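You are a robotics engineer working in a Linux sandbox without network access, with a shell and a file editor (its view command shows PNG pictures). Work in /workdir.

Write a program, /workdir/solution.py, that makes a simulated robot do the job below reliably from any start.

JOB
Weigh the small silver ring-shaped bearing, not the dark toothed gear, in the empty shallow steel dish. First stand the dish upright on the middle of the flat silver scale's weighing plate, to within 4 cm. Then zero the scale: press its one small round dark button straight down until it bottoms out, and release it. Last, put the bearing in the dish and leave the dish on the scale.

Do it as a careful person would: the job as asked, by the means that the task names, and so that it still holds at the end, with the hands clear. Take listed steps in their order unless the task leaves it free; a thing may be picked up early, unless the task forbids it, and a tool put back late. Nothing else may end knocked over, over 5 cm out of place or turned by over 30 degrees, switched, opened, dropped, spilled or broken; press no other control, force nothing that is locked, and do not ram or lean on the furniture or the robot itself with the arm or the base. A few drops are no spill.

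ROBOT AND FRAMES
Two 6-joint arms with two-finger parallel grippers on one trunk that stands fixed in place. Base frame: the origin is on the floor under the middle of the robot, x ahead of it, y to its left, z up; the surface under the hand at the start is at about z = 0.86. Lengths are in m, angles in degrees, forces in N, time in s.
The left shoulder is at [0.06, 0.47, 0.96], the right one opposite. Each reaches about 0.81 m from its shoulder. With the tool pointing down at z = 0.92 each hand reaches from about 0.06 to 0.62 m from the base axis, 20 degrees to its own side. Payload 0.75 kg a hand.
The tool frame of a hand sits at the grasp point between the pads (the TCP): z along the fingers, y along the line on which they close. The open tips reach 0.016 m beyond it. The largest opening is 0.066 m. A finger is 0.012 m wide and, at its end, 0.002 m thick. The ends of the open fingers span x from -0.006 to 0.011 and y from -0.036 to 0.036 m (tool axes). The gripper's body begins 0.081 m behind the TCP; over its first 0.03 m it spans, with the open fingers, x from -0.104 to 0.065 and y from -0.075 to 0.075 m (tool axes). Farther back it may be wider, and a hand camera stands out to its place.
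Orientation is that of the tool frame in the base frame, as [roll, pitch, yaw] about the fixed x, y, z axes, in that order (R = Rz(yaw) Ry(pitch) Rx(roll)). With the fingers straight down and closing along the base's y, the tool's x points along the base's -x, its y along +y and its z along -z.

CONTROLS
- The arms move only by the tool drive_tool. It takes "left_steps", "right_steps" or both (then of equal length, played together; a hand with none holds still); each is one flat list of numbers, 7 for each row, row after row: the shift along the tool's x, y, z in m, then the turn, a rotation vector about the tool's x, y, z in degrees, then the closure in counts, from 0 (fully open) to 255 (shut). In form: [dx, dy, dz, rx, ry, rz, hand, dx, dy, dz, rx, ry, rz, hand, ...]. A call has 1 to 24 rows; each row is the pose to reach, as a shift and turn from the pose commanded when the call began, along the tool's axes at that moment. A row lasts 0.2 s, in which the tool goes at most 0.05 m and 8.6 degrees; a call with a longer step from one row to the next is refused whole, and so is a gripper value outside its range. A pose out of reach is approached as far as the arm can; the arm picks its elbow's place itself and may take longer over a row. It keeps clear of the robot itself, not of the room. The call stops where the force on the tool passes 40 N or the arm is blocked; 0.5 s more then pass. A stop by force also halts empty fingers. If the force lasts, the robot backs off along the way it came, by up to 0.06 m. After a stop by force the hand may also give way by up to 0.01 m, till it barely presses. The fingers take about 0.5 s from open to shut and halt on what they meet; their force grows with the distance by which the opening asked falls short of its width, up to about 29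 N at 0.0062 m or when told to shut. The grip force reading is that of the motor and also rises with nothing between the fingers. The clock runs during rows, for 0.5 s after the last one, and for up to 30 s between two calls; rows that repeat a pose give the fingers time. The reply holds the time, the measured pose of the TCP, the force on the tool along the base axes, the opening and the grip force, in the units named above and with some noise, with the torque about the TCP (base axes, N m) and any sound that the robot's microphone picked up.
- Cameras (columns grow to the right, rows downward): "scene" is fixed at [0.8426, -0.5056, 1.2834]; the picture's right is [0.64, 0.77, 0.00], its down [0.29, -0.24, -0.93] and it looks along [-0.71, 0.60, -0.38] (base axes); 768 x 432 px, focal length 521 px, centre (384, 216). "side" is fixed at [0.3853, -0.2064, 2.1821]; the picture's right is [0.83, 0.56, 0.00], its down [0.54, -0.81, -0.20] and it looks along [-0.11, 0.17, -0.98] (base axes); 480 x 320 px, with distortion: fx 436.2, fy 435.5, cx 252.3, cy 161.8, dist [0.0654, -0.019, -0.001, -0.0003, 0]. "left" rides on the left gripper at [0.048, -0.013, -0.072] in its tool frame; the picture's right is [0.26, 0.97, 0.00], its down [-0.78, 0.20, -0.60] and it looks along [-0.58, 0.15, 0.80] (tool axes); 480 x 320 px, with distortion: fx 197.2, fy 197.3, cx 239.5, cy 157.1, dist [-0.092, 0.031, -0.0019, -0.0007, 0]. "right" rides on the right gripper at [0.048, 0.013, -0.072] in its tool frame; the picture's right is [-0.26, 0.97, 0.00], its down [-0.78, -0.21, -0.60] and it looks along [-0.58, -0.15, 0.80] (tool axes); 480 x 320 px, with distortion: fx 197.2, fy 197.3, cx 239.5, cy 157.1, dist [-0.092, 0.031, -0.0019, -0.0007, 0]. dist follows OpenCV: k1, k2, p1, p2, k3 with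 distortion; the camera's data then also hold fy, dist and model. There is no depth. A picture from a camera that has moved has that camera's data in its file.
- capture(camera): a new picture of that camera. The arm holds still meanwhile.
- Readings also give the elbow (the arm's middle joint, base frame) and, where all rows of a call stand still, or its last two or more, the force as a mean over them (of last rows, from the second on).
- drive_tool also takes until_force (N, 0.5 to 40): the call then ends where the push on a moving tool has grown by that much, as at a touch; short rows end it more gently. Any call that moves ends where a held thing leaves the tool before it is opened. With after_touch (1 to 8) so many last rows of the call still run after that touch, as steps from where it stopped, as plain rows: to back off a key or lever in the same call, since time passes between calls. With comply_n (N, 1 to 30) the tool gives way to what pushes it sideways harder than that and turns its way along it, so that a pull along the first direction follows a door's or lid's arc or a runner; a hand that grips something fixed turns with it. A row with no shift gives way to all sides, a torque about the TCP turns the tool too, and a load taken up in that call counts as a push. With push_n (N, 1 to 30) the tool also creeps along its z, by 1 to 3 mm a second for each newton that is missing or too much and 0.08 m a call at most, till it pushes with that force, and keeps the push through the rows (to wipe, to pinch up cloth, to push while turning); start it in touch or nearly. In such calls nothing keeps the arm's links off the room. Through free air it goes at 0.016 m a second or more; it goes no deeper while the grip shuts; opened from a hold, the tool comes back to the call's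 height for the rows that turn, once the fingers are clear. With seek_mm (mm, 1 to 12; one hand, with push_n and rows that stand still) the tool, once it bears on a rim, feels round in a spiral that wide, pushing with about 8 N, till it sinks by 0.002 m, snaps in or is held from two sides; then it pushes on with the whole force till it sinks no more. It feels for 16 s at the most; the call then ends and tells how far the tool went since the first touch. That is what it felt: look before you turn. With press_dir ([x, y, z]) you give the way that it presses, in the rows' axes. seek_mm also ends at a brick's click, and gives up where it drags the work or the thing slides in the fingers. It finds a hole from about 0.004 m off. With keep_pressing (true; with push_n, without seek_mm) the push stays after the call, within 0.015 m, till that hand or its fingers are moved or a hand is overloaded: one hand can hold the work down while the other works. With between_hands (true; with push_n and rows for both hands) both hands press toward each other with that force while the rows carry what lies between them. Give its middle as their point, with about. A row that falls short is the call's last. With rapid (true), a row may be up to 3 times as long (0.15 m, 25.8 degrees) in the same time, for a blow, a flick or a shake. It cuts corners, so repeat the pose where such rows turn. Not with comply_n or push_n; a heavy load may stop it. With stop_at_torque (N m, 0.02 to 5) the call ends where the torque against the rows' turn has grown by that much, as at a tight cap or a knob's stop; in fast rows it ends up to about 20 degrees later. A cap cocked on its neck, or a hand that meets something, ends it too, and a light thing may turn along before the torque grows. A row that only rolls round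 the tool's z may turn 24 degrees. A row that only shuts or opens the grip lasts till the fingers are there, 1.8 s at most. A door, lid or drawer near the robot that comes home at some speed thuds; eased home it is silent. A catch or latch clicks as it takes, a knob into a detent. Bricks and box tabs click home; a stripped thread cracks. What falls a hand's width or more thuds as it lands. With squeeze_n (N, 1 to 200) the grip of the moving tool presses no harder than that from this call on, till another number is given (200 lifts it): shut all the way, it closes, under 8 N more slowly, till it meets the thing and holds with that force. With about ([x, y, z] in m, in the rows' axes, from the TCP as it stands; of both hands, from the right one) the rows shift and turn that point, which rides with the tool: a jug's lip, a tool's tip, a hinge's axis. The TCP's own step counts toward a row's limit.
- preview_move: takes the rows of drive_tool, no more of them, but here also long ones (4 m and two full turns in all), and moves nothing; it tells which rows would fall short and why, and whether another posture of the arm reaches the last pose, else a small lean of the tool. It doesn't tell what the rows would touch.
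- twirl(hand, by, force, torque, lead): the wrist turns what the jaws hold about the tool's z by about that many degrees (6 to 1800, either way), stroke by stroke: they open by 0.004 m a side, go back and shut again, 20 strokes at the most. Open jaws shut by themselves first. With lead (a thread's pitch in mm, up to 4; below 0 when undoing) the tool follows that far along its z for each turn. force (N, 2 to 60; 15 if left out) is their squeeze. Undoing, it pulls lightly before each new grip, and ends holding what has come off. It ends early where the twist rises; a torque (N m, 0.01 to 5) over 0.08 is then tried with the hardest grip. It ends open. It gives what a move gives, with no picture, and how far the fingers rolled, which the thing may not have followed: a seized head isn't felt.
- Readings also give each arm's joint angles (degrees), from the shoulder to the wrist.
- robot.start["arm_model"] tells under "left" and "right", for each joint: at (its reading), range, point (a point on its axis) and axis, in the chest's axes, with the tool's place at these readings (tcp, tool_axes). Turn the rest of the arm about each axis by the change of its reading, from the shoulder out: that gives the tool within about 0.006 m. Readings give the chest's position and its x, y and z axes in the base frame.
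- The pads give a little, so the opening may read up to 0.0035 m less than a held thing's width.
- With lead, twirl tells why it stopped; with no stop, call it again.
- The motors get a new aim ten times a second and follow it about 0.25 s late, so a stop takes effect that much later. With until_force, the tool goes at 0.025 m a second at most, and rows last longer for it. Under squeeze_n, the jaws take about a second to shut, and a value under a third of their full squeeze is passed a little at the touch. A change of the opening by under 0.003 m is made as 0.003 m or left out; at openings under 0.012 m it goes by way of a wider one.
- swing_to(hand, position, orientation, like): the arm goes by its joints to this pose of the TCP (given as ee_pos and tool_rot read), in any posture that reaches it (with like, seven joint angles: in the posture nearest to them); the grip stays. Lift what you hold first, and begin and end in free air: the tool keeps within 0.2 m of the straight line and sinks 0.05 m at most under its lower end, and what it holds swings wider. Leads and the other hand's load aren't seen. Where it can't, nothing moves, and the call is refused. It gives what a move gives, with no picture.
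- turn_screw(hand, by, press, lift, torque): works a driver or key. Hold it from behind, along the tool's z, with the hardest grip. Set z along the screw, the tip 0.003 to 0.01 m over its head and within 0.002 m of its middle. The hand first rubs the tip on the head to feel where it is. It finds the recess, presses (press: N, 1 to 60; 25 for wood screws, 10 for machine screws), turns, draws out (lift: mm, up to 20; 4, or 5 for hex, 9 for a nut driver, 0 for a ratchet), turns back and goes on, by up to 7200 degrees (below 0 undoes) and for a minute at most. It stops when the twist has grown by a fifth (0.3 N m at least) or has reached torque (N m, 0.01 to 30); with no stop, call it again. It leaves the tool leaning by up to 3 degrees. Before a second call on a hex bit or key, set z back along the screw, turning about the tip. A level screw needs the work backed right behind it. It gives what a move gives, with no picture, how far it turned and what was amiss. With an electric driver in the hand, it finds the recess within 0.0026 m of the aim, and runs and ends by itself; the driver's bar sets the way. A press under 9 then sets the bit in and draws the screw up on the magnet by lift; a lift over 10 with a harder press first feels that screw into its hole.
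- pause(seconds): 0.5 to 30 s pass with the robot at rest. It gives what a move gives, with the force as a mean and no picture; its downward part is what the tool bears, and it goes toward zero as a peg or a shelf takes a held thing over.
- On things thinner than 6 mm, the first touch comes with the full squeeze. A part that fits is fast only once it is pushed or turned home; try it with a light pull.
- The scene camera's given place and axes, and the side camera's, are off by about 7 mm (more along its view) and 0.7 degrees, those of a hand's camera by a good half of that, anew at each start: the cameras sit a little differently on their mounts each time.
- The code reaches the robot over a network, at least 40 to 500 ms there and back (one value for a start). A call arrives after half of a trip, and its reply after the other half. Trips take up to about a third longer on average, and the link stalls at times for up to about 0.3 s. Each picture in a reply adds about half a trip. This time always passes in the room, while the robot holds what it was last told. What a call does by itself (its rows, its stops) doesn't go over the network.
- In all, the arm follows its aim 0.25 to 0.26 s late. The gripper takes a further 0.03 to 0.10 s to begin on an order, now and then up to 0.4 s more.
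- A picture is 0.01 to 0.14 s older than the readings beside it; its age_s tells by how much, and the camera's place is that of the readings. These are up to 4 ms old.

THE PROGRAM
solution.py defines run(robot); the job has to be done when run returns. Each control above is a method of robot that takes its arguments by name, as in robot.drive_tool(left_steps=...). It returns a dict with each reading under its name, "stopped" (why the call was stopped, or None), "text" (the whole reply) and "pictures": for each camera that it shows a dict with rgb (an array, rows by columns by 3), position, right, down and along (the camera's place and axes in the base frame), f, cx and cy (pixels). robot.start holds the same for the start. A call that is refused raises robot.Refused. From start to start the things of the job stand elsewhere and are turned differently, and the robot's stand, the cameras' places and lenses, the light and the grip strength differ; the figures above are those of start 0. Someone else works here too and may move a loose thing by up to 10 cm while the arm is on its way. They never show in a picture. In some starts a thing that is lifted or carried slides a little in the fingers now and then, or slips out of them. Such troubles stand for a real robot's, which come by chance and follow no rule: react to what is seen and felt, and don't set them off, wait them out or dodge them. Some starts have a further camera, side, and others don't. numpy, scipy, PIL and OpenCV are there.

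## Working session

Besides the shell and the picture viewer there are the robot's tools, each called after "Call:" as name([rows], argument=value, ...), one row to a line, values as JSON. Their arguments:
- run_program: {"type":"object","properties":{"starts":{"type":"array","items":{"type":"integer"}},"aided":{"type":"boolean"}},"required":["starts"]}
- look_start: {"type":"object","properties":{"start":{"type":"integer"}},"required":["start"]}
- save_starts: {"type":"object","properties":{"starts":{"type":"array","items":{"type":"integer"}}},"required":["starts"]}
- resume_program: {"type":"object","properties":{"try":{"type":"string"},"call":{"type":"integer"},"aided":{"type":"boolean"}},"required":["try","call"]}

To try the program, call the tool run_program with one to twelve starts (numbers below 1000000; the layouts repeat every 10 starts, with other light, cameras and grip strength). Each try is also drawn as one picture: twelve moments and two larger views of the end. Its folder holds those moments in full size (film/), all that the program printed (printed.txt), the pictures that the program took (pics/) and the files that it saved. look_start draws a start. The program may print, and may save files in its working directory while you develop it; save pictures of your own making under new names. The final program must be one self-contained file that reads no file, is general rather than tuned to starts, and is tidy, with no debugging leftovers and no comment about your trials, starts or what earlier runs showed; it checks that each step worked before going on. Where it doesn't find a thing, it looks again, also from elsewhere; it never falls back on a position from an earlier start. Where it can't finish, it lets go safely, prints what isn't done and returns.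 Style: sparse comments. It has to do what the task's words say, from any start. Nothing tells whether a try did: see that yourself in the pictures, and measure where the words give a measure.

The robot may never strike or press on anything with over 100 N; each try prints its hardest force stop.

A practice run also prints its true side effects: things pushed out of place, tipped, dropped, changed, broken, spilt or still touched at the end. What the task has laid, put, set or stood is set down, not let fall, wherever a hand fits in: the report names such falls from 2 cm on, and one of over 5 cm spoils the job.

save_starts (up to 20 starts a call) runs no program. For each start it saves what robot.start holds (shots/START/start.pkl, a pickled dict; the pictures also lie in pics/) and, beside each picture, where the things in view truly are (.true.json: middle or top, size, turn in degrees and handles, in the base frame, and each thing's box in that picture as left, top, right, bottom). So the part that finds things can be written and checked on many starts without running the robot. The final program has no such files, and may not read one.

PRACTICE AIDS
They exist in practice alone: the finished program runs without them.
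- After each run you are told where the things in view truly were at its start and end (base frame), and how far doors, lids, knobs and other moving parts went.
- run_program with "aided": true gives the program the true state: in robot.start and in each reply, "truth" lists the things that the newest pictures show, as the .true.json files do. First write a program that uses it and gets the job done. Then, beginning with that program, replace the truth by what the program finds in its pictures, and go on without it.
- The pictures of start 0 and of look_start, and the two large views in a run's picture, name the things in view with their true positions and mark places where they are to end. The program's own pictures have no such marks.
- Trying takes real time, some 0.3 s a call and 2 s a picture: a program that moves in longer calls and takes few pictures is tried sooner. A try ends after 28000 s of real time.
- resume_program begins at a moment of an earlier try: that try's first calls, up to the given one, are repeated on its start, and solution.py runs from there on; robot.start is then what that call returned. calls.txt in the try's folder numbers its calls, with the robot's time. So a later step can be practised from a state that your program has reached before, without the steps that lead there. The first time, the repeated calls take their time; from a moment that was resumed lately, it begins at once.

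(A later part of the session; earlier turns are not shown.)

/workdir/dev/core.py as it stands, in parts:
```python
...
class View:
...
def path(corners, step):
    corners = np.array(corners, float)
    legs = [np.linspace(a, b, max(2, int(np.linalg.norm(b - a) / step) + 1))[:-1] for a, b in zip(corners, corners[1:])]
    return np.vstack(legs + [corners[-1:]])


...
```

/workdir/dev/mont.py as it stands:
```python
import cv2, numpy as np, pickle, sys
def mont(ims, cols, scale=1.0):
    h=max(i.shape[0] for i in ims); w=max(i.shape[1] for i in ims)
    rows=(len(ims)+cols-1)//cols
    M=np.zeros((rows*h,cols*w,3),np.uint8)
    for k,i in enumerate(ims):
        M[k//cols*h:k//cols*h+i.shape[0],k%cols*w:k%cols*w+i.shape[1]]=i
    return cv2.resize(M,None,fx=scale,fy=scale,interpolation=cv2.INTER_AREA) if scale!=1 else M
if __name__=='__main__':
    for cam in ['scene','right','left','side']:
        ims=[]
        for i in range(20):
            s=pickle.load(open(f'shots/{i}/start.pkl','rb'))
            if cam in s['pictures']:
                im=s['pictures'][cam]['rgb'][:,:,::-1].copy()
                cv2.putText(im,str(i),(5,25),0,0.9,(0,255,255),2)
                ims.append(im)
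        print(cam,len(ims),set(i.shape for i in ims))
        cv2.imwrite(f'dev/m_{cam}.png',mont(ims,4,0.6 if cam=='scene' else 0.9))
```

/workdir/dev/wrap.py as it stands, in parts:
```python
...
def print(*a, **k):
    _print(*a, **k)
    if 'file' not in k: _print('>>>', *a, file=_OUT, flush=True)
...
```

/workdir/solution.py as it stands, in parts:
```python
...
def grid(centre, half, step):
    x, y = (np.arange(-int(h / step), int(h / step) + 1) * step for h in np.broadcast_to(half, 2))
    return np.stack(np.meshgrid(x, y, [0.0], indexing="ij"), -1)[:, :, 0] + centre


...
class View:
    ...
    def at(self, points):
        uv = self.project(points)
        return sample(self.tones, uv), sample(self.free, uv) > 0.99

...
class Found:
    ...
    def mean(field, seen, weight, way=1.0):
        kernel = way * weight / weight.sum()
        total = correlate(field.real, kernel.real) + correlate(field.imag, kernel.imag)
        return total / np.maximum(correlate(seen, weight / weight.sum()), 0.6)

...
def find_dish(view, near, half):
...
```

View /workdir/runs/012_start566/film.png

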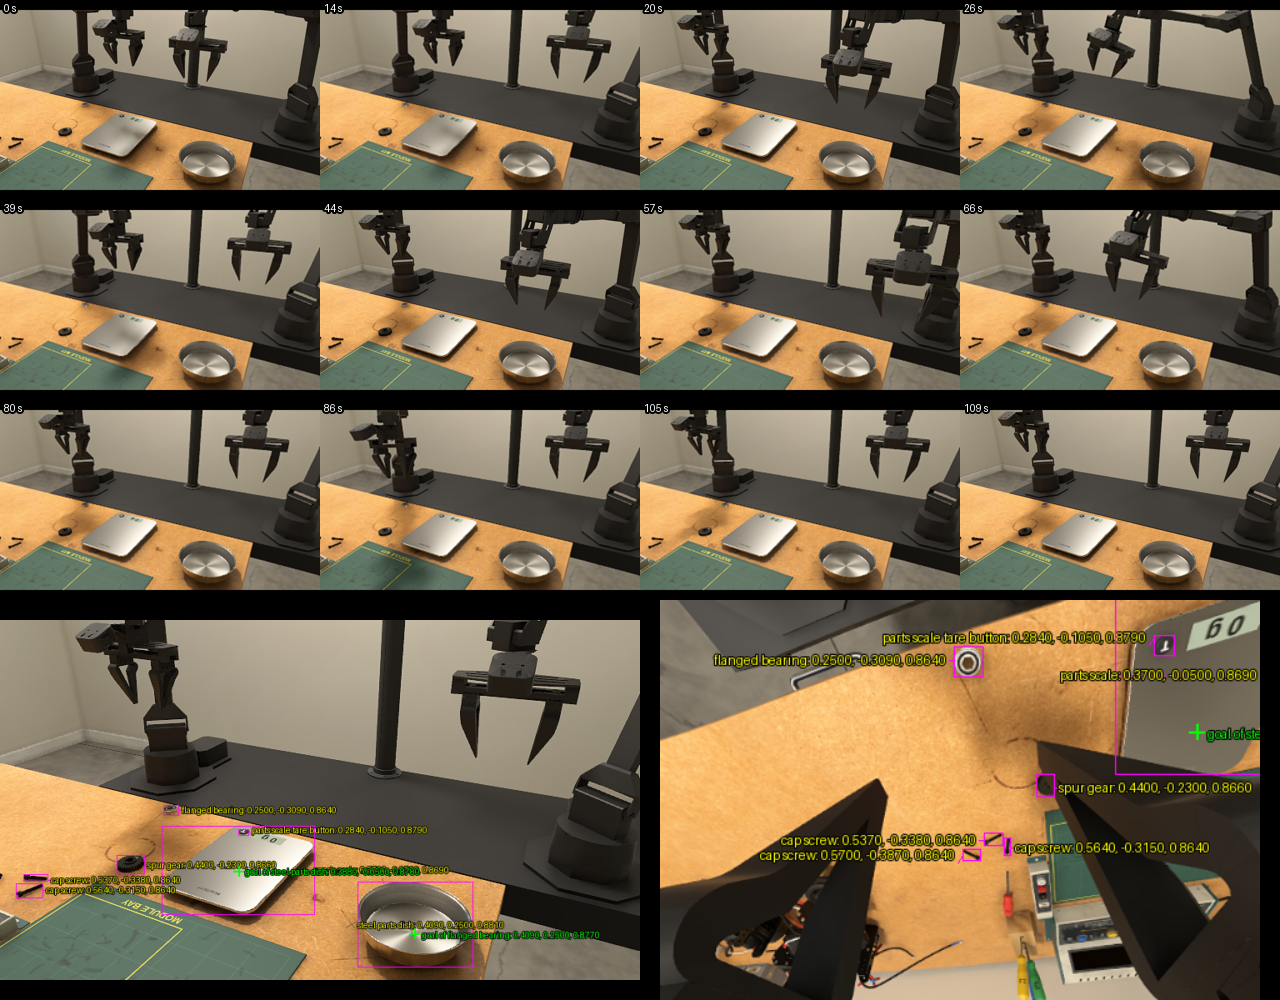

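```bash
cd /workdir && ls runs/012_start566 runs/012_start566/pics && cat runs/012_start566/calls.txt | cut -c1-160 && sed -n 320,470p solution.py
```

```text
runs/012_start566:
calls.txt
film
film.png
pics
printed.txt
solution.py

runs/012_start566/pics:
000_left.json
000_left.png
000_right.json
000_right.png
000_scene.json
000_scene.png
000_side.json
000_side.png
004_right.json
004_right.png
008_left.json
008_left.png
009_scene.json
009_scene.png
011_left.json
011_left.png
014_left.json
014_left.png
016_left.json
016_left.png
020_left.json
020_left.png
025_right.json
025_right.png
028_left.json
028_left.png
029_scene.json
029_scene.png
031_left.json
031_left.png
032_side.json
032_side.png
035_left.json
035_left.png
037_left.json
037_left.png
040_left.json
040_left.png
042_left.json
042_left.png
045_left.json
045_left.png
047_left.json
047_left.png
050_left.json
050_left.png
054_right.json
054_right.png
057_right.json
057_right.png
059_right.json
059_right.png
062_right.json
062_right.png
064_right.json
064_right.png
067_right.json
067_right.png
1 14.2 s drive_tool
2 15.1 s drive_tool
3 15.2 s capture
4 17.5 s drive_tool
5 19.2 s drive_tool
6 19.3 s capture
7 20.0 s capture
8 22.6 s drive_tool
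9 22.7 s capture
10 26.2 s drive_tool
11 26.2 s capture
12 28.9 s drive_tool
13 29.0 s capture
14 31.9 s drive_tool
15 33.0 s drive_tool
16 33.1 s capture
17 35.0 s drive_tool
18 36.7 s drive_tool
19 39.1 s drive_tool
20 39.1 s capture
21 41.4 s drive_tool
22 43.1 s drive_tool
23 43.2 s capture
24 44.2 s capture
25 47.1 s drive_tool
26 47.2 s capture
27 48.2 s capture
28 50.2 s drive_tool
29 50.3 s capture
30 52.8 s drive_tool
31 52.9 s capture
32 57.1 s drive_tool
33 57.1 s capture
34 62.0 s drive_tool
35 62.1 s capture
36 65.9 s drive_tool
37 66.0 s capture
38 70.9 s drive_tool
39 71.0 s capture
40 75.3 s drive_tool
41 75.4 s capture
42 80.1 s drive_tool
43 82.1 s drive_tool
44 82.2 s capture
45 86.2 s drive_tool
46 86.2 s capture
47 90.9 s drive_tool
48 91.0 s capture
49 95.9 s drive_tool
50 96.0 s capture
51 100.4 s drive_tool
52 100.5 s capture
53 105.2 s drive_tool
54 105.3 s capture
55 109.1 s drive_tool
    step = 0.0005
    tones, seen = view.at(scale.place(grid(DISPLAY, [0.008, 0.027], step)))
    light = tones[..., 0]
    ink = 1 - np.percentile(light, 10, axis=0) / (np.percentile(light, 85) + 1)
    if not seen.all() or ink.max() < 0.2:
        return 0
    return max(0, round(np.ptp(np.flatnonzero(ink > 0.5 * ink.max())) * step / DIGIT_WIDTH) - 2)


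def fit_fingers(view, pos, rot):
    """How far the camera truly sits from its given place on the hand, from the open fingertips' outline."""
    candidates = []
    for shift in itertools.product((-0.004, 0.0, 0.004), repeat=3):
        found = fit(view, FINGERS, pos + rot @ shift, rot, [0.004] * 3 + [1e-6] * 3, [6, 3, 2], faint=10.0)
        darkest = view.at(found.place(FINGERS.points * [0.7, 1.03, 1] + [0.001, 0, -0.002]))[0][:, 0]
        found.score = found.matched.mean() * np.mean(darkest < 75)
        candidates.append(found)
    best = best_of(candidates, 0.5)
    return (rot.T @ (pos - best.pos), best.score) if best else (np.zeros(3), 0.0)


def hide_fingers(view, pos, rot, width):
    mask = np.zeros(view.free.shape, np.uint8)
    for side in (-1, 1):
        front, tip, back = finger_edges(width, side, 0.065)
        ends = np.vstack([front[-1] + 0.002 * unit(front[-1] - front[0]), tip[[0, -1]]])
        root = [[x, side * (width / 2 + y), z] for x, z in ((0.018, -0.03), (-0.022, -0.045)) for y in (0, 0.042)]
        for part in (np.vstack([front, ends, back]), np.vstack([root, front[0], back[-1]])):
            cv2.fillConvexPoly(mask, cv2.convexHull(view.project(pos + part @ rot.T).astype(np.int32)), 1)
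    view.free[cv2.dilate(mask, np.ones((7, 7), np.uint8)) > 0] = 0


class Setback(Exception):
    """A step did not work; the job goes on from a fresh look."""


class NotFound(Exception):
    """A thing could not be seen from anywhere."""


def pointing(yaw, lean=np.zeros(3)):
    """Tool axes with the fingers down and turned by yaw, then the wrist tipped toward lean by its length in rad."""
    return turn(np.cross(UP, lean)) @ turn(yaw * UP) @ np.diag([-1.0, 1.0, -1.0])


def heading(vector):
    return np.arctan2(vector[1], vector[0])


@dataclass
class Load:
    """A held thing: its place in the tool's axes, the opening, the pose at which it was taken, the height reached."""
    thing: Found
    offset: np.ndarray
    width: float
    tip: np.ndarray
    rot: np.ndarray
    height: float = 0.0


class Hand:
    """An arm, steered by the point between its fingertips. Its read axes are corrected by the tilt that it has seen."""

    def __init__(self, robot, side):
        self.robot, self.side = robot, side
        start = robot.start
        joint = np.array(start["arm_model"][side]["point"][1])
        self.shoulder = start["chest position"] + joint @ start["chest axes"]
        self.home = np.array([self.shoulder[0] + 0.2, 0.68 * self.shoulder[1], BENCH_Z + 0.22])
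        self.tilt, self.reach, self.opening, self.load = np.eye(3), REACH, OPEN, None
        self.read(start)
        self.command = self.axes
        view = View(start["pictures"][side])
        self.camera_pos, self.camera_rot = (view.pos - self.tcp) @ self.axes, self.axes.T @ view.rot
        self.camera_shift, self.camera_score = np.zeros(3), 0.0

    @property
    def rot(self):
        return self.tilt @ self.axes

    @property
    def tip(self):
        return self.tcp + self.rot @ TIP

    def read(self, reply):
        self.tcp = np.array(reply[self.side + "_ee_pos"])
        self.axes = Rotation.from_euler("xyz", reply[self.side + "_tool_rot"], degrees=True).as_matrix()
        self.width, self.force = reply[self.side + "_grip_width"], np.array(reply[self.side + "_wrist_force"])

    def view(self, picture):
        view = View(picture)
        self.axes = view.rot @ self.camera_rot.T
        self.tcp = view.pos - self.axes @ self.camera_pos
        if self.camera_score < 0.8 and self.width > OPEN - 0.001:
            shift, score = fit_fingers(view, self.tcp, self.axes)
            if score > self.camera_score:
                self.camera_shift, self.camera_score = shift, score
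        view.pos, view.rot = self.tcp + self.rot @ (self.camera_pos + self.camera_shift), self.tilt @ view.rot
        hide_fingers(view, self.tcp, self.rot, self.width)
        return view

    def look(self):
        return self.view(self.robot.capture(camera=self.side)["pictures"][self.side])

    def level(self, view, found):
        """Learns the hand's tilt from a thing that lies level, and turns the view and the thing to match."""
        correction = turn(np.cross(found.rot[:, 2], UP))
        if found.score > 0.75 and (correction @ self.tilt)[2, 2] > np.cos(np.radians(9)):
            self.tilt = correction @ self.tilt
            for thing in (view, found):
                thing.pos, thing.rot = self.tcp + correction @ (thing.pos - self.tcp), correction @ thing.rot

    def inward(self, point):
        return unit(flat(self.shoulder - point))

    def stretch(self, tip, rot):
        return np.linalg.norm(tip - WRIST_TO_TIP * self.tilt.T @ rot[:, 2] - self.shoulder)

    def over(self, point, distance, yaw):
        """The pose that aims the fingers at point from that far, leaning only as much as the reach demands."""
        for lean in np.radians(np.arange(0, 46, 2)):
            rot = pointing(yaw, lean * self.inward(point))
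            if self.stretch(point - distance * rot[:, 2], rot) < self.reach:
                break
        return point - distance * rot[:, 2], rot

    def drive(self, shift=np.zeros(3), spin=np.zeros(3), pace=0.035, rest=1, **options):
        """Shifts the commanded pose and turns it by a rotation vector, both given in base axes."""
        count = max(1, int(np.ceil(max(np.linalg.norm(shift) / pace, np.linalg.norm(spin) / 0.12))))
        shares = np.minimum(np.arange(1, min(count + rest, 24) + 1) / count, 1)
        steps = np.outer(shares, np.r_[shift @ self.command, np.degrees(spin @ self.command)])
        rows = np.c_[steps, np.full(len(steps), 255 * (1 - self.opening / OPEN))]
        reply = self.robot.drive_tool(**{self.side + "_steps": rows.ravel().tolist()}, **options)
        self.read(reply)
        self.command = turn(shares[-1] * spin) @ self.command
        if reply["stopped"] or Rotation.from_matrix(self.command.T @ self.axes).magnitude() > 0.08:
            self.command = self.axes
        if self.load:
            self.load.thing.pos = self.tip + self.rot @ self.load.offset
            self.load.height = max(self.load.height, self.tip[2])
            if self.width < 0.4 * self.load.width:
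                self.load = None
                raise Setback(f"the {self.side} hand lost its load")
        if reply["stopped"]:
            # Near full stretch the joints' friction alone can read as a large force.
            self.reach -= 0.012 * (self.stretch(self.tip, self.rot) > self.reach - 0.02)
            raise Setback(f"the {self.side} arm was stopped")
        return reply

    def spin_to(self, rot):
        return Rotation.from_matrix(self.tilt.T @ rot @ self.axes.T).as_rotvec()
```

```bash
cd /workdir && python - <<'E'
import cv2, numpy as np
names="000_left 008_left 011_left 014_left 016_left 020_left 028_left 031_left 035_left 037_left 040_left 000_side".split()
ims=[]
for n in names:
    im=cv2.imread(f"runs/012_start566/pics/{n}.png"); cv2.putText(im,n,(5,20),0,0.6,(255,255,255),2); ims.append(im)
cv2.imwrite("dev/v.png",np.vstack([np.hstack(ims[i:i+3]) for i in range(0,12,3)]))
E
cat runs/012_start566/pics/014_left.json; ls dev; ls runs | wc -l; ls shots | head -30
```

```text
{"position": [0.2298, -0.002, 1.1346], "right": [-0.262, 0.9198, -0.2921], "down": [0.6967, 0.3897, 0.6023], "along": [0.6678, -0.0457, -0.743], "f": 197.2, "cx": 239.5, "cy": 157.1, "fy": 197.3, "dist": [-0.092, 0.031, -0.0019, -0.0007, 0], "model": "radial", "age_s": 0.047}build.py
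cams.py
collect.py
control.py
control_v1.py
core.py
dish_old.pkl
dishset.py
disp.py
droop.py
dt.py
ev.py
ev2.py
ev3.py
ev4.py
fing.py
fric.py
geo.py
hub.py
hub2.py
hub3.py
logs.py
lsc.py
m_left.png
m_right.png
m_scene.png
m_side.png
mont.py
prof.py
reach.py
sc2.py
sc3.py
scales.pkl
showlog.py
slide.py
st.py
summ.py
v.png
vision.py
vision_old.py
vision_v1.py
wrap.py
x_edge.py
x_relay.py
x_slip.py
55
0
1
10
11
12
13
14
15
16
17
18
19
2
3
4
5
6
7
8
9
```

View /workdir/dev/v.png

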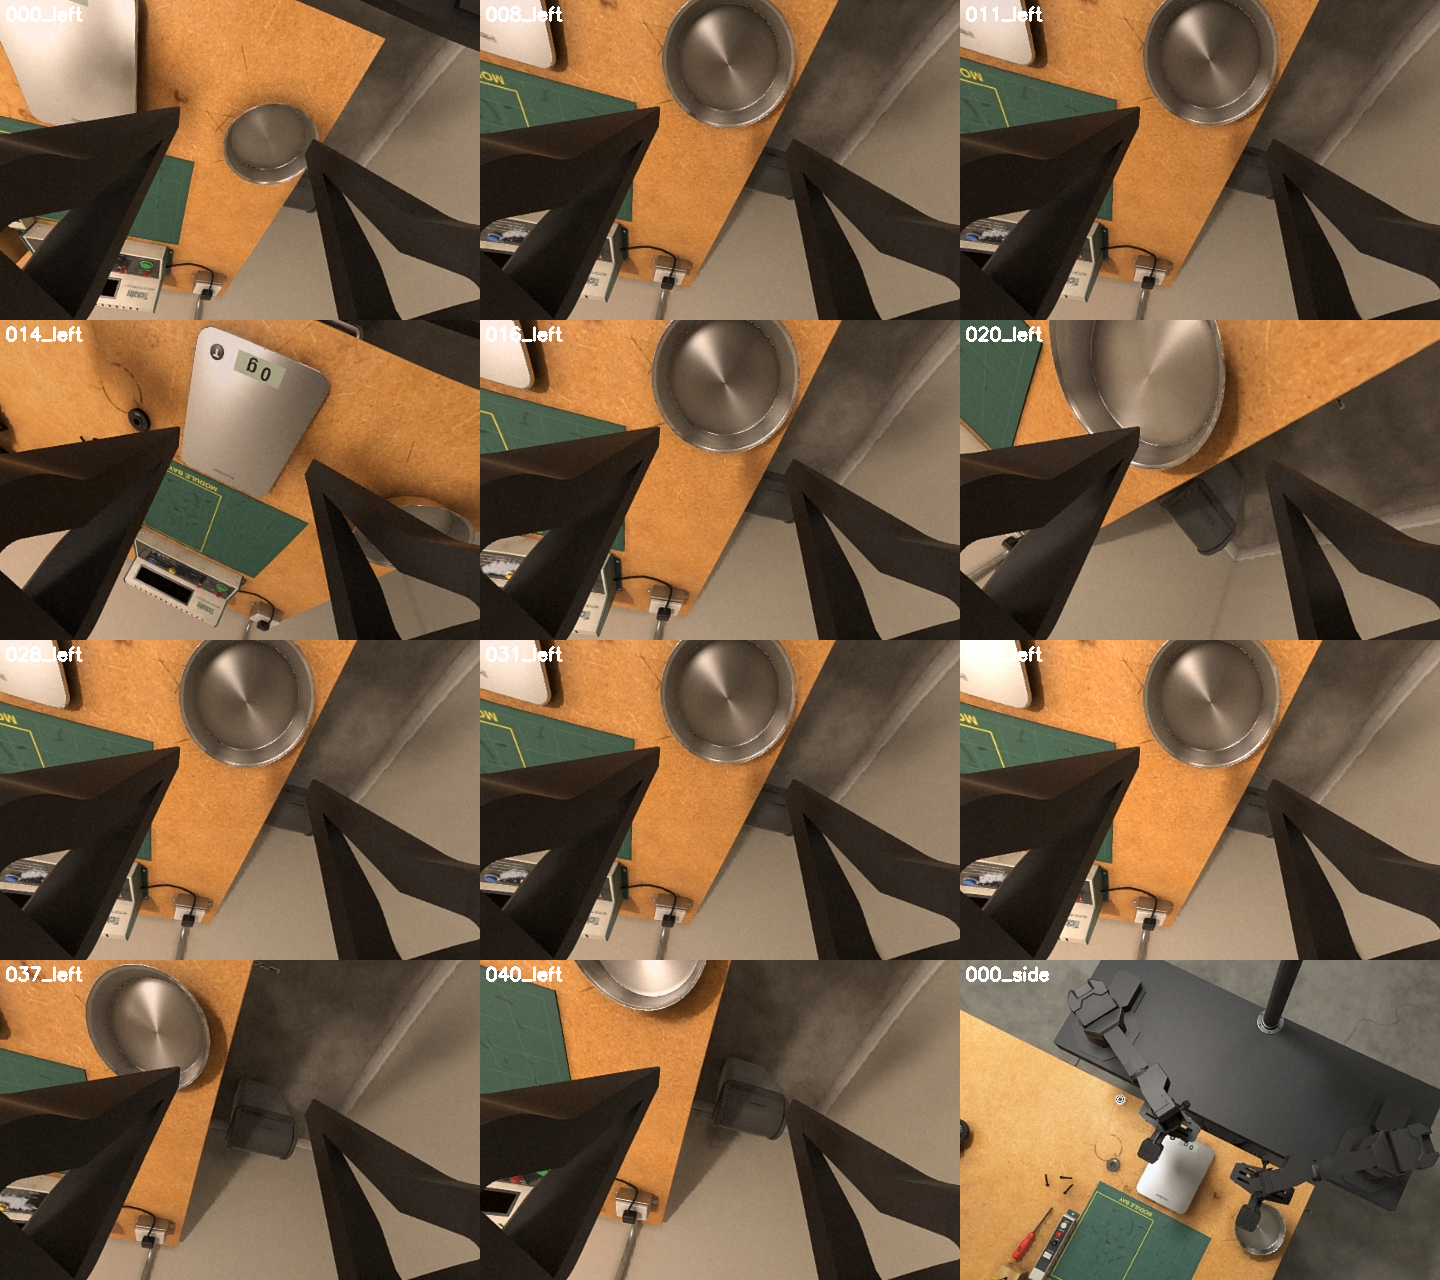

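```bash
cd /workdir && cat dev/dishset.py; cat dev/core.py | head -60; cat dev/ev4.py | head -60; python - <<'E'
import cv2, numpy as np, json, sys
sys.path.insert(0,'/workdir')
import solution as S
for n in "008_left 011_left 016_left 020_left 028_left 031_left 035_left 037_left 009_scene 032_side".split():
    p=json.load(open(f"runs/012_start566/pics/{n}.json")); p["rgb"]=cv2.imread(f"runs/012_start566/pics/{n}.png")[...,::-1]
    v=S.View(p)
    rim=np.array([0.409,0.25,0.902])
    pts=S.grid(rim,0.04,0.002)
    t,seen=v.at(pts)
    l,w,g=np.moveaxis(t,-1,0)
    f=S.find_dish(v,rim,0.13)
    print(n,"light",np.percentile(l,[10,50,90]).round(),"warm/light",np.percentile(w/l,[10,50,90]).round(2),"steel share",np.mean(w<0.3*l+8).round(2), f and (f.pos.round(3), round(float(f.score),2)))
E
```

```text
import sys; sys.path.insert(0,'dev')
import pickle, glob
from logs import *
import ev
def old():
    out=[]
    for i in (1,2,3,4,5,9):
        for t,h,o in ev.caps(f'runs/004_start{i}'):
            if h=='scene' or t not in('dishover','dishpre1','dishpre2','dishin','dishlift','dishout','both','btn0.12','brgcarry','brgout','final'): continue
            T={x['name']:x for x in o['truth']}
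            if 'steel parts dish' not in T: continue
            v=ev.handview(i,h,o['pictures'][h],o['arm'][h+'_grip_width'])
            out.append((f'{i}:{t}',v,np.array(T['steel parts dish']['centre'])+0.021*UP))
    return out
if __name__=='__main__':
    pickle.dump(old(),open('dev/dish_old.pkl','wb'))
import cv2
import numpy as np
from scipy.optimize import least_squares
from scipy.spatial.transform import Rotation

UP = np.array([0.0, 0.0, 1.0])
LIGHT, WARM, GREEN = np.eye(3)


def turn(vector):
    return Rotation.from_rotvec(vector).as_matrix()


def sample(image, uv):
    flat = np.asarray(uv, np.float32).reshape(-1, 2)
    count = len(flat)
    flat = np.vstack([flat, np.zeros((-count % 1000, 2), np.float32)]).reshape(-1, 1000, 2)
    out = cv2.remap(image, flat, None, cv2.INTER_LINEAR)
    return out.reshape((-1,) + image.shape[2:])[:count].reshape(np.shape(uv)[:-1] + image.shape[2:])


class View:
    def __init__(self, picture):
        self.rgb = picture["rgb"]
        self.pos = np.array(picture["position"], float)
        self.rot = Rotation.from_matrix(np.array([picture[k] for k in ("right", "down", "along")]).T).as_matrix()
        self.focal = np.array([picture["f"], picture.get("fy", picture["f"])])
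        self.centre = np.array([picture["cx"], picture["cy"]])
        self.dist = np.array(picture.get("dist", np.zeros(5)), float)
        r, g, b = cv2.split(self.rgb.astype(np.float32))
        self.tones = cv2.GaussianBlur(cv2.merge([(r + g + b) / 3, r - b, g - (r + b) / 2]), (0, 0), 0.6)
        self.free = np.zeros(r.shape, np.float32)
        self.free[2:-2, 2:-2] = 1

    def project(self, points):
        q = (points - self.pos) @ self.rot
        x, y = np.moveaxis(np.clip(q[..., :2] / np.maximum(q[..., 2:], 1e-6), -3, 3), -1, 0)
        k1, k2, p1, p2, k3 = self.dist
        s = np.minimum(x * x + y * y, 3.0)
        gain = 1 + s * (k1 + s * (k2 + s * k3))
        u = x * gain + 2 * p1 * x * y + p2 * (s + 2 * x * x)
        v = y * gain + 2 * p2 * x * y + p1 * (s + 2 * y * y)
        return np.stack([u, v], -1) * self.focal + self.centre

    def steps(self, uv, normal, weights, either, reach):
        offsets = np.arange(-reach - 1.5, reach + 1.6, 0.5)
        line = uv[:, None] + normal[:, None] * offsets[:, None]
        side = normal[:, None, ::-1] * [1, -1]
        tones = (sample(self.tones, line) + sample(self.tones, line + side) + sample(self.tones, line - side)) / 3
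        slope = tones[:, 4:] - tones[:, :-4]
        response = np.einsum("nkc,nc->nk", slope, weights) + either[:, None] * np.abs(slope[..., 0])
        seen = sample(self.free, line) > 0.99
        response *= seen[:, 4:] & seen[:, :-4]
        offsets = offsets[2:-2]
        peak = (response[:, 1:-1] > response[:, :-2]) & (response[:, 1:-1] >= response[:, 2:])
        best = 1 + np.argmax(peak * response[:, 1:-1] * np.exp(-0.5 * (offsets[1:-1] / reach) ** 2), 1)
        a, b, c = (response[np.arange(len(uv)), best + k] for k in (-1, 0, 1))
        shift = offsets[best] + 0.25 * np.clip((a - c) / np.minimum(a - 2 * b + c, -1e-6), -1, 1)
        strength = np.where((b > a) & (b >= c) & (a != 0) & (c != 0), b, 0)
        return shift, strength, seen[:, len(offsets) // 2 + 2]
import sys; sys.path.insert(0,'dev')
from ev import *
from multiprocessing import Pool
cv2.setNumThreads(1)
def one(i):
    s=start(i); T={}
    for c in s['pictures']: T.update(truth(i,c))
    line='%2d'%i; tt=np.zeros(3)
    for c in ['scene','side','right','left']:
        v=handview(i,c,s['pictures'][c],0.066) if c in('left','right') else View(s['pictures'][c])
        line+=' |'+c[:2]
        for k,(fn,n,h) in enumerate([(find_scale,'parts scale tare button',SCALE_HEIGHT),(find_dish,'steel parts dish',DISH_HEIGHT),(find_bearing,'flanged bearing',BEARING_HEIGHT)]):
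            t0=time.process_time(); f=fn(v,np.r_[BENCH_MIDDLE,BENCH_Z+h],BENCH_HALF); tt[k]+=time.process_time()-t0
            line+='     --  ' if f is None else ' %.2f/%3.0f'%(f.score,1000*apart(f.pos,np.array(T[n]['centre'])))
    return line+' '+str(tt.round(1))
if __name__=='__main__':
    for l in Pool(4).map(one,range(20)): print(l)
008_left light [ 64.  80. 125.] warm/light [0.29 0.41 0.47] steel share 0.42 (array([0.412, 0.259, 0.902]), 1.27)
011_left light [ 61.  75. 123.] warm/light [0.29 0.41 0.47] steel share 0.48 (array([0.412, 0.259, 0.902]), 1.46)
016_left light [ 65.  80. 132.] warm/light [0.29 0.41 0.46] steel share 0.48 (array([0.412, 0.259, 0.902]), 1.34)
020_left light [ 45. 101. 142.] warm/light [nan nan nan] steel share 0.57 None
028_left light [ 69.  85. 130.] warm/light [0.3  0.41 0.46] steel share 0.41 None
031_left light [ 67.  81. 132.] warm/light [0.29 0.41 0.46] steel share 0.43 None
035_left light [ 77.  92. 143.] warm/light [0.29 0.41 0.45] steel share 0.38 None
037_left light [ 59.  97. 142.] warm/light [0.31 0.41 0.48] steel share 0.37 None
009_scene light [ 64. 124. 183.] warm/light [0.12 0.17 0.23] steel share 1.0 (array([0.412, 0.247, 0.911]), 2.68)
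032_side light [34. 57. 74.] warm/light [0.08 0.13 0.22] steel share 1.0 (array([0.408, 0.24 , 0.902]), 1.92)<stdin>:12: RuntimeWarning: invalid value encountered in divide
```

Call:
save_starts(starts=[566,1000,1001,1002,1003,1004,1005,1006,1007,1008,1009,1010,1011,1012,1013,1014,1015,1016,1017,1018])

```text
shots/566: start.pkl, pics/000_scene.true.json, pics/000_right.true.json, pics/000_left.true.json, pics/000_side.true.json
shots/1000: start.pkl, pics/000_scene.true.json, pics/000_right.true.json, pics/000_left.true.json, pics/000_side.true.json
shots/1001: start.pkl, pics/000_scene.true.json, pics/000_right.true.json, pics/000_left.true.json, pics/000_side.true.json
shots/1002: start.pkl, pics/000_scene.true.json, pics/000_right.true.json, pics/000_left.true.json, pics/000_side.true.json
shots/1003: start.pkl, pics/000_scene.true.json, pics/000_right.true.json, pics/000_left.true.json, pics/000_side.true.json
shots/1004: start.pkl, pics/000_scene.true.json, pics/000_right.true.json, pics/000_left.true.json, pics/000_side.true.json
shots/1005: start.pkl, pics/000_scene.true.json, pics/000_right.true.json, pics/000_left.true.json, pics/000_side.true.json
shots/1006: start.pkl, pics/000_scene.true.json, pics/000_right.true.json, pics/000_left.true.json, pics/000_side.true.json
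shots/1007: start.pkl, pics/000_scene.true.json, pics/000_right.true.json, pics/000_left.true.json, pics/000_side.true.json
shots/1008: start.pkl, pics/000_scene.true.json, pics/000_right.true.json, pics/000_left.true.json, pics/000_side.true.json
shots/1009: start.pkl, pics/000_scene.true.json, pics/000_right.true.json, pics/000_left.true.json, pics/000_side.true.json
shots/1010: start.pkl, pics/000_scene.true.json, pics/000_right.true.json, pics/000_left.true.json, pics/000_side.true.json
shots/1011: start.pkl, pics/000_scene.true.json, pics/000_right.true.json, pics/000_left.true.json, pics/000_side.true.json
shots/1012: start.pkl, pics/000_scene.true.json, pics/000_right.true.json, pics/000_left.true.json, pics/000_side.true.json
shots/1013: start.pkl, pics/000_scene.true.json, pics/000_right.true.json, pics/000_left.true.json, pics/000_side.true.json
shots/1014: start.pkl, pics/000_scene.true.json, pics/000_right.true.json, pics/000_left.true.json, pics/000_side.true.json
shots/1015: start.pkl, pics/000_scene.true.json, pics/000_right.true.json, pics/000_left.true.json, pics/000_side.true.json
shots/1016: start.pkl, pics/000_scene.true.json, pics/000_right.true.json, pics/000_left.true.json, pics/000_side.true.json
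shots/1017: start.pkl, pics/000_scene.true.json, pics/000_right.true.json, pics/000_left.true.json, pics/000_side.true.json
shots/1018: start.pkl, pics/000_scene.true.json, pics/000_right.true.json, pics/000_left.true.json, pics/000_side.true.json
```

```bash
cd /workdir && cat dev/ev.py dev/logs.py dev/build.py dev/wrap.py; nproc; ls runs; ls shots/0 shots/0/pics
```

```text
import sys,time; sys.path.insert(0,'dev')
from geo import start,Ro,np,cv2,caps,truth,pickle; from vision import *; from mont import mont
import functools
def tool(o,h): return np.array(o[h+'_ee_pos']),Ro.from_euler('xyz',o[h+'_tool_rot'],degrees=True).as_matrix()
@functools.cache
def mount(i,h):
    s=start(i); p,R=tool(s,h); v=View(s['pictures'][h]); d,sc=fit_fingers(v,p,R)
    return d,R.T@(v.pos-p),R.T@v.rot,sc
def handview(i,h,pic,w):
    d,mp,mr,sc=mount(i,h); v=View(pic); v.rgb=pic['rgb']; R=v.rot@mr.T; p=v.pos-R@mp; v.pos=v.pos+R@d; hide_fingers(v,p,R,w); v.tcp=p; v.tool=R
    return v
def draw(v,fs,txt=''):
    im=v.rgb[:,:,::-1].copy(); im[v.free==0]=im[v.free==0]*0.6+[60,0,0]
    for f in fs:
        if f is None: continue
        for uv,g,s in zip(f.dbg['uv'],f.dbg['good'],f.dbg['seen']):
            if s: cv2.circle(im,tuple(int(round(x)) for x in uv),0,(0,255,0) if g else (0,0,255),-1)
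    cv2.putText(im,txt,(5,im.shape[0]-8),0,0.5,(0,255,255),1); return im
if __name__=='__main__':
    for i in range(20):
        s=start(i); T={}
        for c in s['pictures']: T.update(truth(i,c))
        line='%2d m%.2f %.2f'%(i,mount(i,'right')[3],mount(i,'left')[3])
        for c in ['scene','side','right','left']:
            if c in('left','right'): v=handview(i,c,s['pictures'][c],0.066)
            else: v=View(s['pictures'][c])
            line+=' |'+c[:2]
            for fn,n,a in [(find_scale,'parts scale tare button',()),(find_dish,'steel parts dish',(BENCH_Z,)),(find_bearing,'flanged bearing',(BENCH_Z,))]:
                f=fn(v,BENCH_MIDDLE,BENCH_HALF,*a)
                line+='     --  ' if f is None else ' %.2f/%3.0f'%(f.score,1000*apart(f.pos,np.array(T[n]['centre'])))
        print(line)
import sys; sys.path.insert(0,'dev')
import pickle, numpy as np, cv2
from vision import *
from mont import mont
np.set_printoptions(precision=4,suppress=True,linewidth=220)
TRUE = dict(scale=('parts scale tare button', -0.001), dish=('steel parts dish', 0.021), bearing=('flanged bearing', 0.005))
def finds(run):
    """(capture index, where, kind, view, near, half, result, true pos)"""
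    n=-1; cap=None
    for e in pickle.load(open(run+'/log.pkl','rb')):
        if e[0]=='cap': n+=1; cap=e
        if e[0]=='find' and cap:
            pic=cap[3]['pictures'][cap[2]]; v=View(pic); v.rgb=pic['rgb']; v.pos,v.rot,v.free=e[2]['pos'],e[2]['rot'],e[2]['free'].astype(np.float32)
            T={t['name']:t for t in cap[3].get('truth',[])}; t=T.get(TRUE[e[1]][0])
            yield n,cap[1],e[1],v,e[2]['near'],e[2]['half'],e[3],(None if t is None else np.array(t['centre'])+TRUE[e[1]][1]*UP)
def draw(v,dbgs,txt='',k=1):
    im=v.rgb[:,:,::-1].copy(); im[v.free==0]=im[v.free==0]*0.7+[40,0,0]
    if k!=1: im=cv2.resize(im,None,fx=k,fy=k,interpolation=cv2.INTER_CUBIC)
    for d in dbgs:
        if d is None: continue
        for uv,g,s in zip(d['uv'],d['good'],d['seen']):
            if s: cv2.circle(im,tuple(int(round((x+.5)*k-.5)) for x in uv),1 if k>1 else 0,(0,255,0) if g else (0,0,255),-1)
    cv2.putText(im,txt,(5,14),0,0.5,(0,255,255),1); return im
if __name__=='__main__':
    want=[int(x) for x in sys.argv[2].split(',')] if len(sys.argv)>2 and sys.argv[2]!='all' else None
    k=float(sys.argv[3]) if len(sys.argv)>3 else 1
    ims={}
    for n,w,kind,v,near,half,r,t in finds(sys.argv[1]):
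        if want is None or n in want: ims.setdefault(n,[v,[],w])[1].append(r and r.get('dbg'))
    out=[draw(v,d,f'{n} {w[:30]}',k) for n,(v,d,w) in ims.items()]
    if k>1: out=[im[:int(220*k),int(90*k):int(400*k)] for im in out]
    cv2.imwrite('dev/v.png',mont(out,3 if k>1 else 4))
import sys
src=open('dev/vision.py').read().rstrip()+'\n\n\n'+open('dev/control.py').read()
if 'final' in sys.argv:
    src=''.join(l for l in src.splitlines(True) if '#DEV' not in l)
else:
    src+='\n\n'+open('dev/wrap.py').read()
    for extra in sys.argv[1:]: src+='\n\n'+open(extra).read()
open('solution.py','w').write(src); compile(src,'solution.py','exec')
import pickle, sys, traceback, time
np.set_printoptions(precision=4, suppress=True, linewidth=250)
_run = run
_LOG, _OUT = [], open('out.txt', 'w')
def _say(*a): print(*a, file=_OUT, flush=True)
def _where():
    f, names = sys._getframe(2), []
    while f and f.f_code.co_name != '_run' and f.f_code.co_name != 'run':
        if f.f_code.co_name not in ('attempt', 'advance', 'wrapped', '_drive', '<genexpr>', '_slipping', 'drive_tool', '_edge', '_hard'): names.append(f.f_code.co_name)
        f = f.f_back
    return '/'.join(names[::-1])
_drive0 = Hand.drive
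class _Spy:
    def __init__(s, robot): s.r = robot; s.start = robot.start; s.Refused = robot.Refused
    def drive_tool(s, **k):
        o = s.r.drive_tool(**k); h = 'left' if 'left_steps' in k else 'right'
        last = np.array(k[h + '_steps'][-7:])
        extra = [l for l in o['text'].split('\n') if not l.startswith(('left', 'right', 'chest', 'time'))]
        _say(f"{_where():44s}", h[0], 't%.1f' % o['time'], 'cmd', (last[:3] * 1000).round(1), 'p', np.array(o[h + '_ee_pos']), 'f', np.array(o[h + '_wrist_force']), 'w', o[h + '_grip_width'], o['stopped'] or '', extra or '')
        _LOG.append(('move', _where(), h, {a: b for a, b in o.items() if a != 'pictures'})); return o
    def capture(s, camera):
        o = s.r.capture(camera=camera); _LOG.append(('cap', _where(), camera, dict(o)))
        _say(f"{_where():44s}", 'CAPTURE', sum(x[0] == 'cap' for x in _LOG) - 1, camera)
        s.truth = {t['name']: t for t in o.get('truth', [])}; return o
_TRUE = dict(scale=('parts scale tare button', -0.001), dish=('steel parts dish', 0.021), bearing=('flanged bearing', 0.005))
def _watch(name, fn):
    def wrapped(view, near, half):
        f = fn(view, near, half); t = getattr(_SPY, 'truth', {}).get(_TRUE[name][0])
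        _LOG.append(('find', name, dict(pos=view.pos, rot=view.rot, free=view.free > 0, near=near, half=half), f and dict(vars(f))))
        _say('    find', name, *(['None'] if f is None else ['%.2f' % f.score, f.pos] + ([f.matched.round(2), f.seen.round(2), Rotation.from_matrix(f.rot).as_rotvec(degrees=True).round(1)] if name == 'scale' else [])),
             *([] if not (t and f) else ['err', ((f.pos - t['centre'] - _TRUE[name][1] * UP) * 1000).round(1)]))
        return f
    return wrapped
find_dish = _watch('dish', find_dish)
THE_SCALE = Kind(**{**vars(THE_SCALE), 'find': _watch('scale', find_scale)})
THE_DISH = Kind(**{**vars(THE_DISH), 'find': find_dish})
THE_BEARING = Kind(**{**vars(THE_BEARING), 'find': _watch('bearing', find_bearing)})
def _tell(fn):
    def wrapped(*a):
        r = fn(*a); _say('    ', fn.__name__, r); return r
    return wrapped
count_digits, clear_yaw, fit_fingers = _tell(count_digits), _tell(clear_yaw), _tell(fit_fingers)
_print = print
def print(*a, **k):
    _print(*a, **k)
    if 'file' not in k: _print('>>>', *a, file=_OUT, flush=True)
def run(robot):
    global _SPY
    _SPY = _Spy(robot)
    try: _run(_SPY)
    finally: pickle.dump(_LOG, open('log.pkl', 'wb'))
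2
002_start0
003_start0
004_start1
004_start2
004_start3
004_start4
004_start5
004_start9
005_start5
006_start25
006_start32
006_start43
006_start54
006_start66
006_start78
007_start102
007_start113
007_start127
007_start130
007_start141
007_start159
007_start165
007_start176
007_start188
007_start54
008_start200
008_start211
008_start222
008_start233
008_start246
008_start258
009_start262
009_start274
009_start285
009_start296
009_start307
009_start319
010_start321
010_start332
010_start343
010_start356
011_start366
011_start376
011_start386
011_start390
012_start500
012_start511
012_start522
012_start533
012_start544
012_start555
012_start566
012_start577
012_start588
012_start599
shots/0:
pics
start.pkl

shots/0/pics:
000_left.json
000_left.png
000_left.true.json
000_right.json
000_right.png
000_right.true.json
000_scene.json
000_scene.png
000_scene.true.json
000_side.json
000_side.png
000_side.true.json
```

Call:
save_starts(starts=[1019,1020,1021,1022,1023,1024,1025,1026,1027,1028,1029,1030,1031,1032,1033,1034,1035,1036,1037,1038])

```text
shots/1019: start.pkl, pics/000_scene.true.json, pics/000_right.true.json, pics/000_left.true.json, pics/000_side.true.json
shots/1020: start.pkl, pics/000_scene.true.json, pics/000_right.true.json, pics/000_left.true.json, pics/000_side.true.json
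shots/1021: start.pkl, pics/000_scene.true.json, pics/000_right.true.json, pics/000_left.true.json, pics/000_side.true.json
shots/1022: start.pkl, pics/000_scene.true.json, pics/000_right.true.json, pics/000_left.true.json, pics/000_side.true.json
shots/1023: start.pkl, pics/000_scene.true.json, pics/000_right.true.json, pics/000_left.true.json, pics/000_side.true.json
shots/1024: start.pkl, pics/000_scene.true.json, pics/000_right.true.json, pics/000_left.true.json, pics/000_side.true.json
shots/1025: start.pkl, pics/000_scene.true.json, pics/000_right.true.json, pics/000_left.true.json, pics/000_side.true.json
shots/1026: start.pkl, pics/000_scene.true.json, pics/000_right.true.json, pics/000_left.true.json, pics/000_side.true.json
shots/1027: start.pkl, pics/000_scene.true.json, pics/000_right.true.json, pics/000_left.true.json, pics/000_side.true.json
shots/1028: start.pkl, pics/000_scene.true.json, pics/000_right.true.json, pics/000_left.true.json, pics/000_side.true.json
shots/1029: start.pkl, pics/000_scene.true.json, pics/000_right.true.json, pics/000_left.true.json, pics/000_side.true.json
shots/1030: start.pkl, pics/000_scene.true.json, pics/000_right.true.json, pics/000_left.true.json, pics/000_side.true.json
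shots/1031: start.pkl, pics/000_scene.true.json, pics/000_right.true.json, pics/000_left.true.json, pics/000_side.true.json
shots/1032: start.pkl, pics/000_scene.true.json, pics/000_right.true.json, pics/000_left.true.json, pics/000_side.true.json
shots/1033: start.pkl, pics/000_scene.true.json, pics/000_right.true.json, pics/000_left.true.json, pics/000_side.true.json
shots/1034: start.pkl, pics/000_scene.true.json, pics/000_right.true.json, pics/000_left.true.json, pics/000_side.true.json
shots/1035: start.pkl, pics/000_scene.true.json, pics/000_right.true.json, pics/000_left.true.json, pics/000_side.true.json
shots/1036: start.pkl, pics/000_scene.true.json, pics/000_right.true.json, pics/000_left.true.json, pics/000_side.true.json
shots/1037: start.pkl, pics/000_scene.true.json, pics/000_right.true.json, pics/000_left.true.json, pics/000_side.true.json
shots/1038: start.pkl, pics/000_scene.true.json, pics/000_right.true.json, pics/000_left.true.json, pics/000_side.true.json
```

Call:
save_starts(starts=[1039,1040,1041,1042,1043,1044,1045,1046,1047,1048,1049,1050,1051,1052,1053,1054,1055,1056,1057,1058])

```text
shots/1039: start.pkl, pics/000_scene.true.json, pics/000_right.true.json, pics/000_left.true.json, pics/000_side.true.json
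shots/1040: start.pkl, pics/000_scene.true.json, pics/000_right.true.json, pics/000_left.true.json, pics/000_side.true.json
shots/1041: start.pkl, pics/000_scene.true.json, pics/000_right.true.json, pics/000_left.true.json, pics/000_side.true.json
shots/1042: start.pkl, pics/000_scene.true.json, pics/000_right.true.json, pics/000_left.true.json, pics/000_side.true.json
shots/1043: start.pkl, pics/000_scene.true.json, pics/000_right.true.json, pics/000_left.true.json, pics/000_side.true.json
shots/1044: start.pkl, pics/000_scene.true.json, pics/000_right.true.json, pics/000_left.true.json, pics/000_side.true.json
shots/1045: start.pkl, pics/000_scene.true.json, pics/000_right.true.json, pics/000_left.true.json, pics/000_side.true.json
shots/1046: start.pkl, pics/000_scene.true.json, pics/000_right.true.json, pics/000_left.true.json, pics/000_side.true.json
shots/1047: start.pkl, pics/000_scene.true.json, pics/000_right.true.json, pics/000_left.true.json, pics/000_side.true.json
shots/1048: start.pkl, pics/000_scene.true.json, pics/000_right.true.json, pics/000_left.true.json, pics/000_side.true.json
shots/1049: start.pkl, pics/000_scene.true.json, pics/000_right.true.json, pics/000_left.true.json, pics/000_side.true.json
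shots/1050: start.pkl, pics/000_scene.true.json, pics/000_right.true.json, pics/000_left.true.json, pics/000_side.true.json
shots/1051: start.pkl, pics/000_scene.true.json, pics/000_right.true.json, pics/000_left.true.json, pics/000_side.true.json
shots/1052: start.pkl, pics/000_scene.true.json, pics/000_right.true.json, pics/000_left.true.json, pics/000_side.true.json
shots/1053: start.pkl, pics/000_scene.true.json, pics/000_right.true.json, pics/000_left.true.json, pics/000_side.true.json
shots/1054: start.pkl, pics/000_scene.true.json, pics/000_right.true.json, pics/000_left.true.json, pics/000_side.true.json
shots/1055: start.pkl, pics/000_scene.true.json, pics/000_right.true.json, pics/000_left.true.json, pics/000_side.true.json
shots/1056: start.pkl, pics/000_scene.true.json, pics/000_right.true.json, pics/000_left.true.json, pics/000_side.true.json
shots/1057: start.pkl, pics/000_scene.true.json, pics/000_right.true.json, pics/000_left.true.json, pics/000_side.true.json
shots/1058: start.pkl, pics/000_scene.true.json, pics/000_right.true.json, pics/000_left.true.json, pics/000_side.true.json
```

Call:
save_starts(starts=[1059,1060,1061,1062,1063,1064,1065,1066,1067,1068,1069,1070,1071,1072,1073,1074,1075,1076,1077,1078])

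```text
shots/1059: start.pkl, pics/000_scene.true.json, pics/000_right.true.json, pics/000_left.true.json, pics/000_side.true.json
shots/1060: start.pkl, pics/000_scene.true.json, pics/000_right.true.json, pics/000_left.true.json, pics/000_side.true.json
shots/1061: start.pkl, pics/000_scene.true.json, pics/000_right.true.json, pics/000_left.true.json, pics/000_side.true.json
shots/1062: start.pkl, pics/000_scene.true.json, pics/000_right.true.json, pics/000_left.true.json, pics/000_side.true.json
shots/1063: start.pkl, pics/000_scene.true.json, pics/000_right.true.json, pics/000_left.true.json, pics/000_side.true.json
shots/1064: start.pkl, pics/000_scene.true.json, pics/000_right.true.json, pics/000_left.true.json, pics/000_side.true.json
shots/1065: start.pkl, pics/000_scene.true.json, pics/000_right.true.json, pics/000_left.true.json, pics/000_side.true.json
shots/1066: start.pkl, pics/000_scene.true.json, pics/000_right.true.json, pics/000_left.true.json, pics/000_side.true.json
shots/1067: start.pkl, pics/000_scene.true.json, pics/000_right.true.json, pics/000_left.true.json, pics/000_side.true.json
shots/1068: start.pkl, pics/000_scene.true.json, pics/000_right.true.json, pics/000_left.true.json, pics/000_side.true.json
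shots/1069: start.pkl, pics/000_scene.true.json, pics/000_right.true.json, pics/000_left.true.json, pics/000_side.true.json
shots/1070: start.pkl, pics/000_scene.true.json, pics/000_right.true.json, pics/000_left.true.json, pics/000_side.true.json
shots/1071: start.pkl, pics/000_scene.true.json, pics/000_right.true.json, pics/000_left.true.json, pics/000_side.true.json
shots/1072: start.pkl, pics/000_scene.true.json, pics/000_right.true.json, pics/000_left.true.json, pics/000_side.true.json
shots/1073: start.pkl, pics/000_scene.true.json, pics/000_right.true.json, pics/000_left.true.json, pics/000_side.true.json
shots/1074: start.pkl, pics/000_scene.true.json, pics/000_right.true.json, pics/000_left.true.json, pics/000_side.true.json
shots/1075: start.pkl, pics/000_scene.true.json, pics/000_right.true.json, pics/000_left.true.json, pics/000_side.true.json
shots/1076: start.pkl, pics/000_scene.true.json, pics/000_right.true.json, pics/000_left.true.json, pics/000_side.true.json
shots/1077: start.pkl, pics/000_scene.true.json, pics/000_right.true.json, pics/000_left.true.json, pics/000_side.true.json
shots/1078: start.pkl, pics/000_scene.true.json, pics/000_right.true.json, pics/000_left.true.json, pics/000_side.true.json
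```

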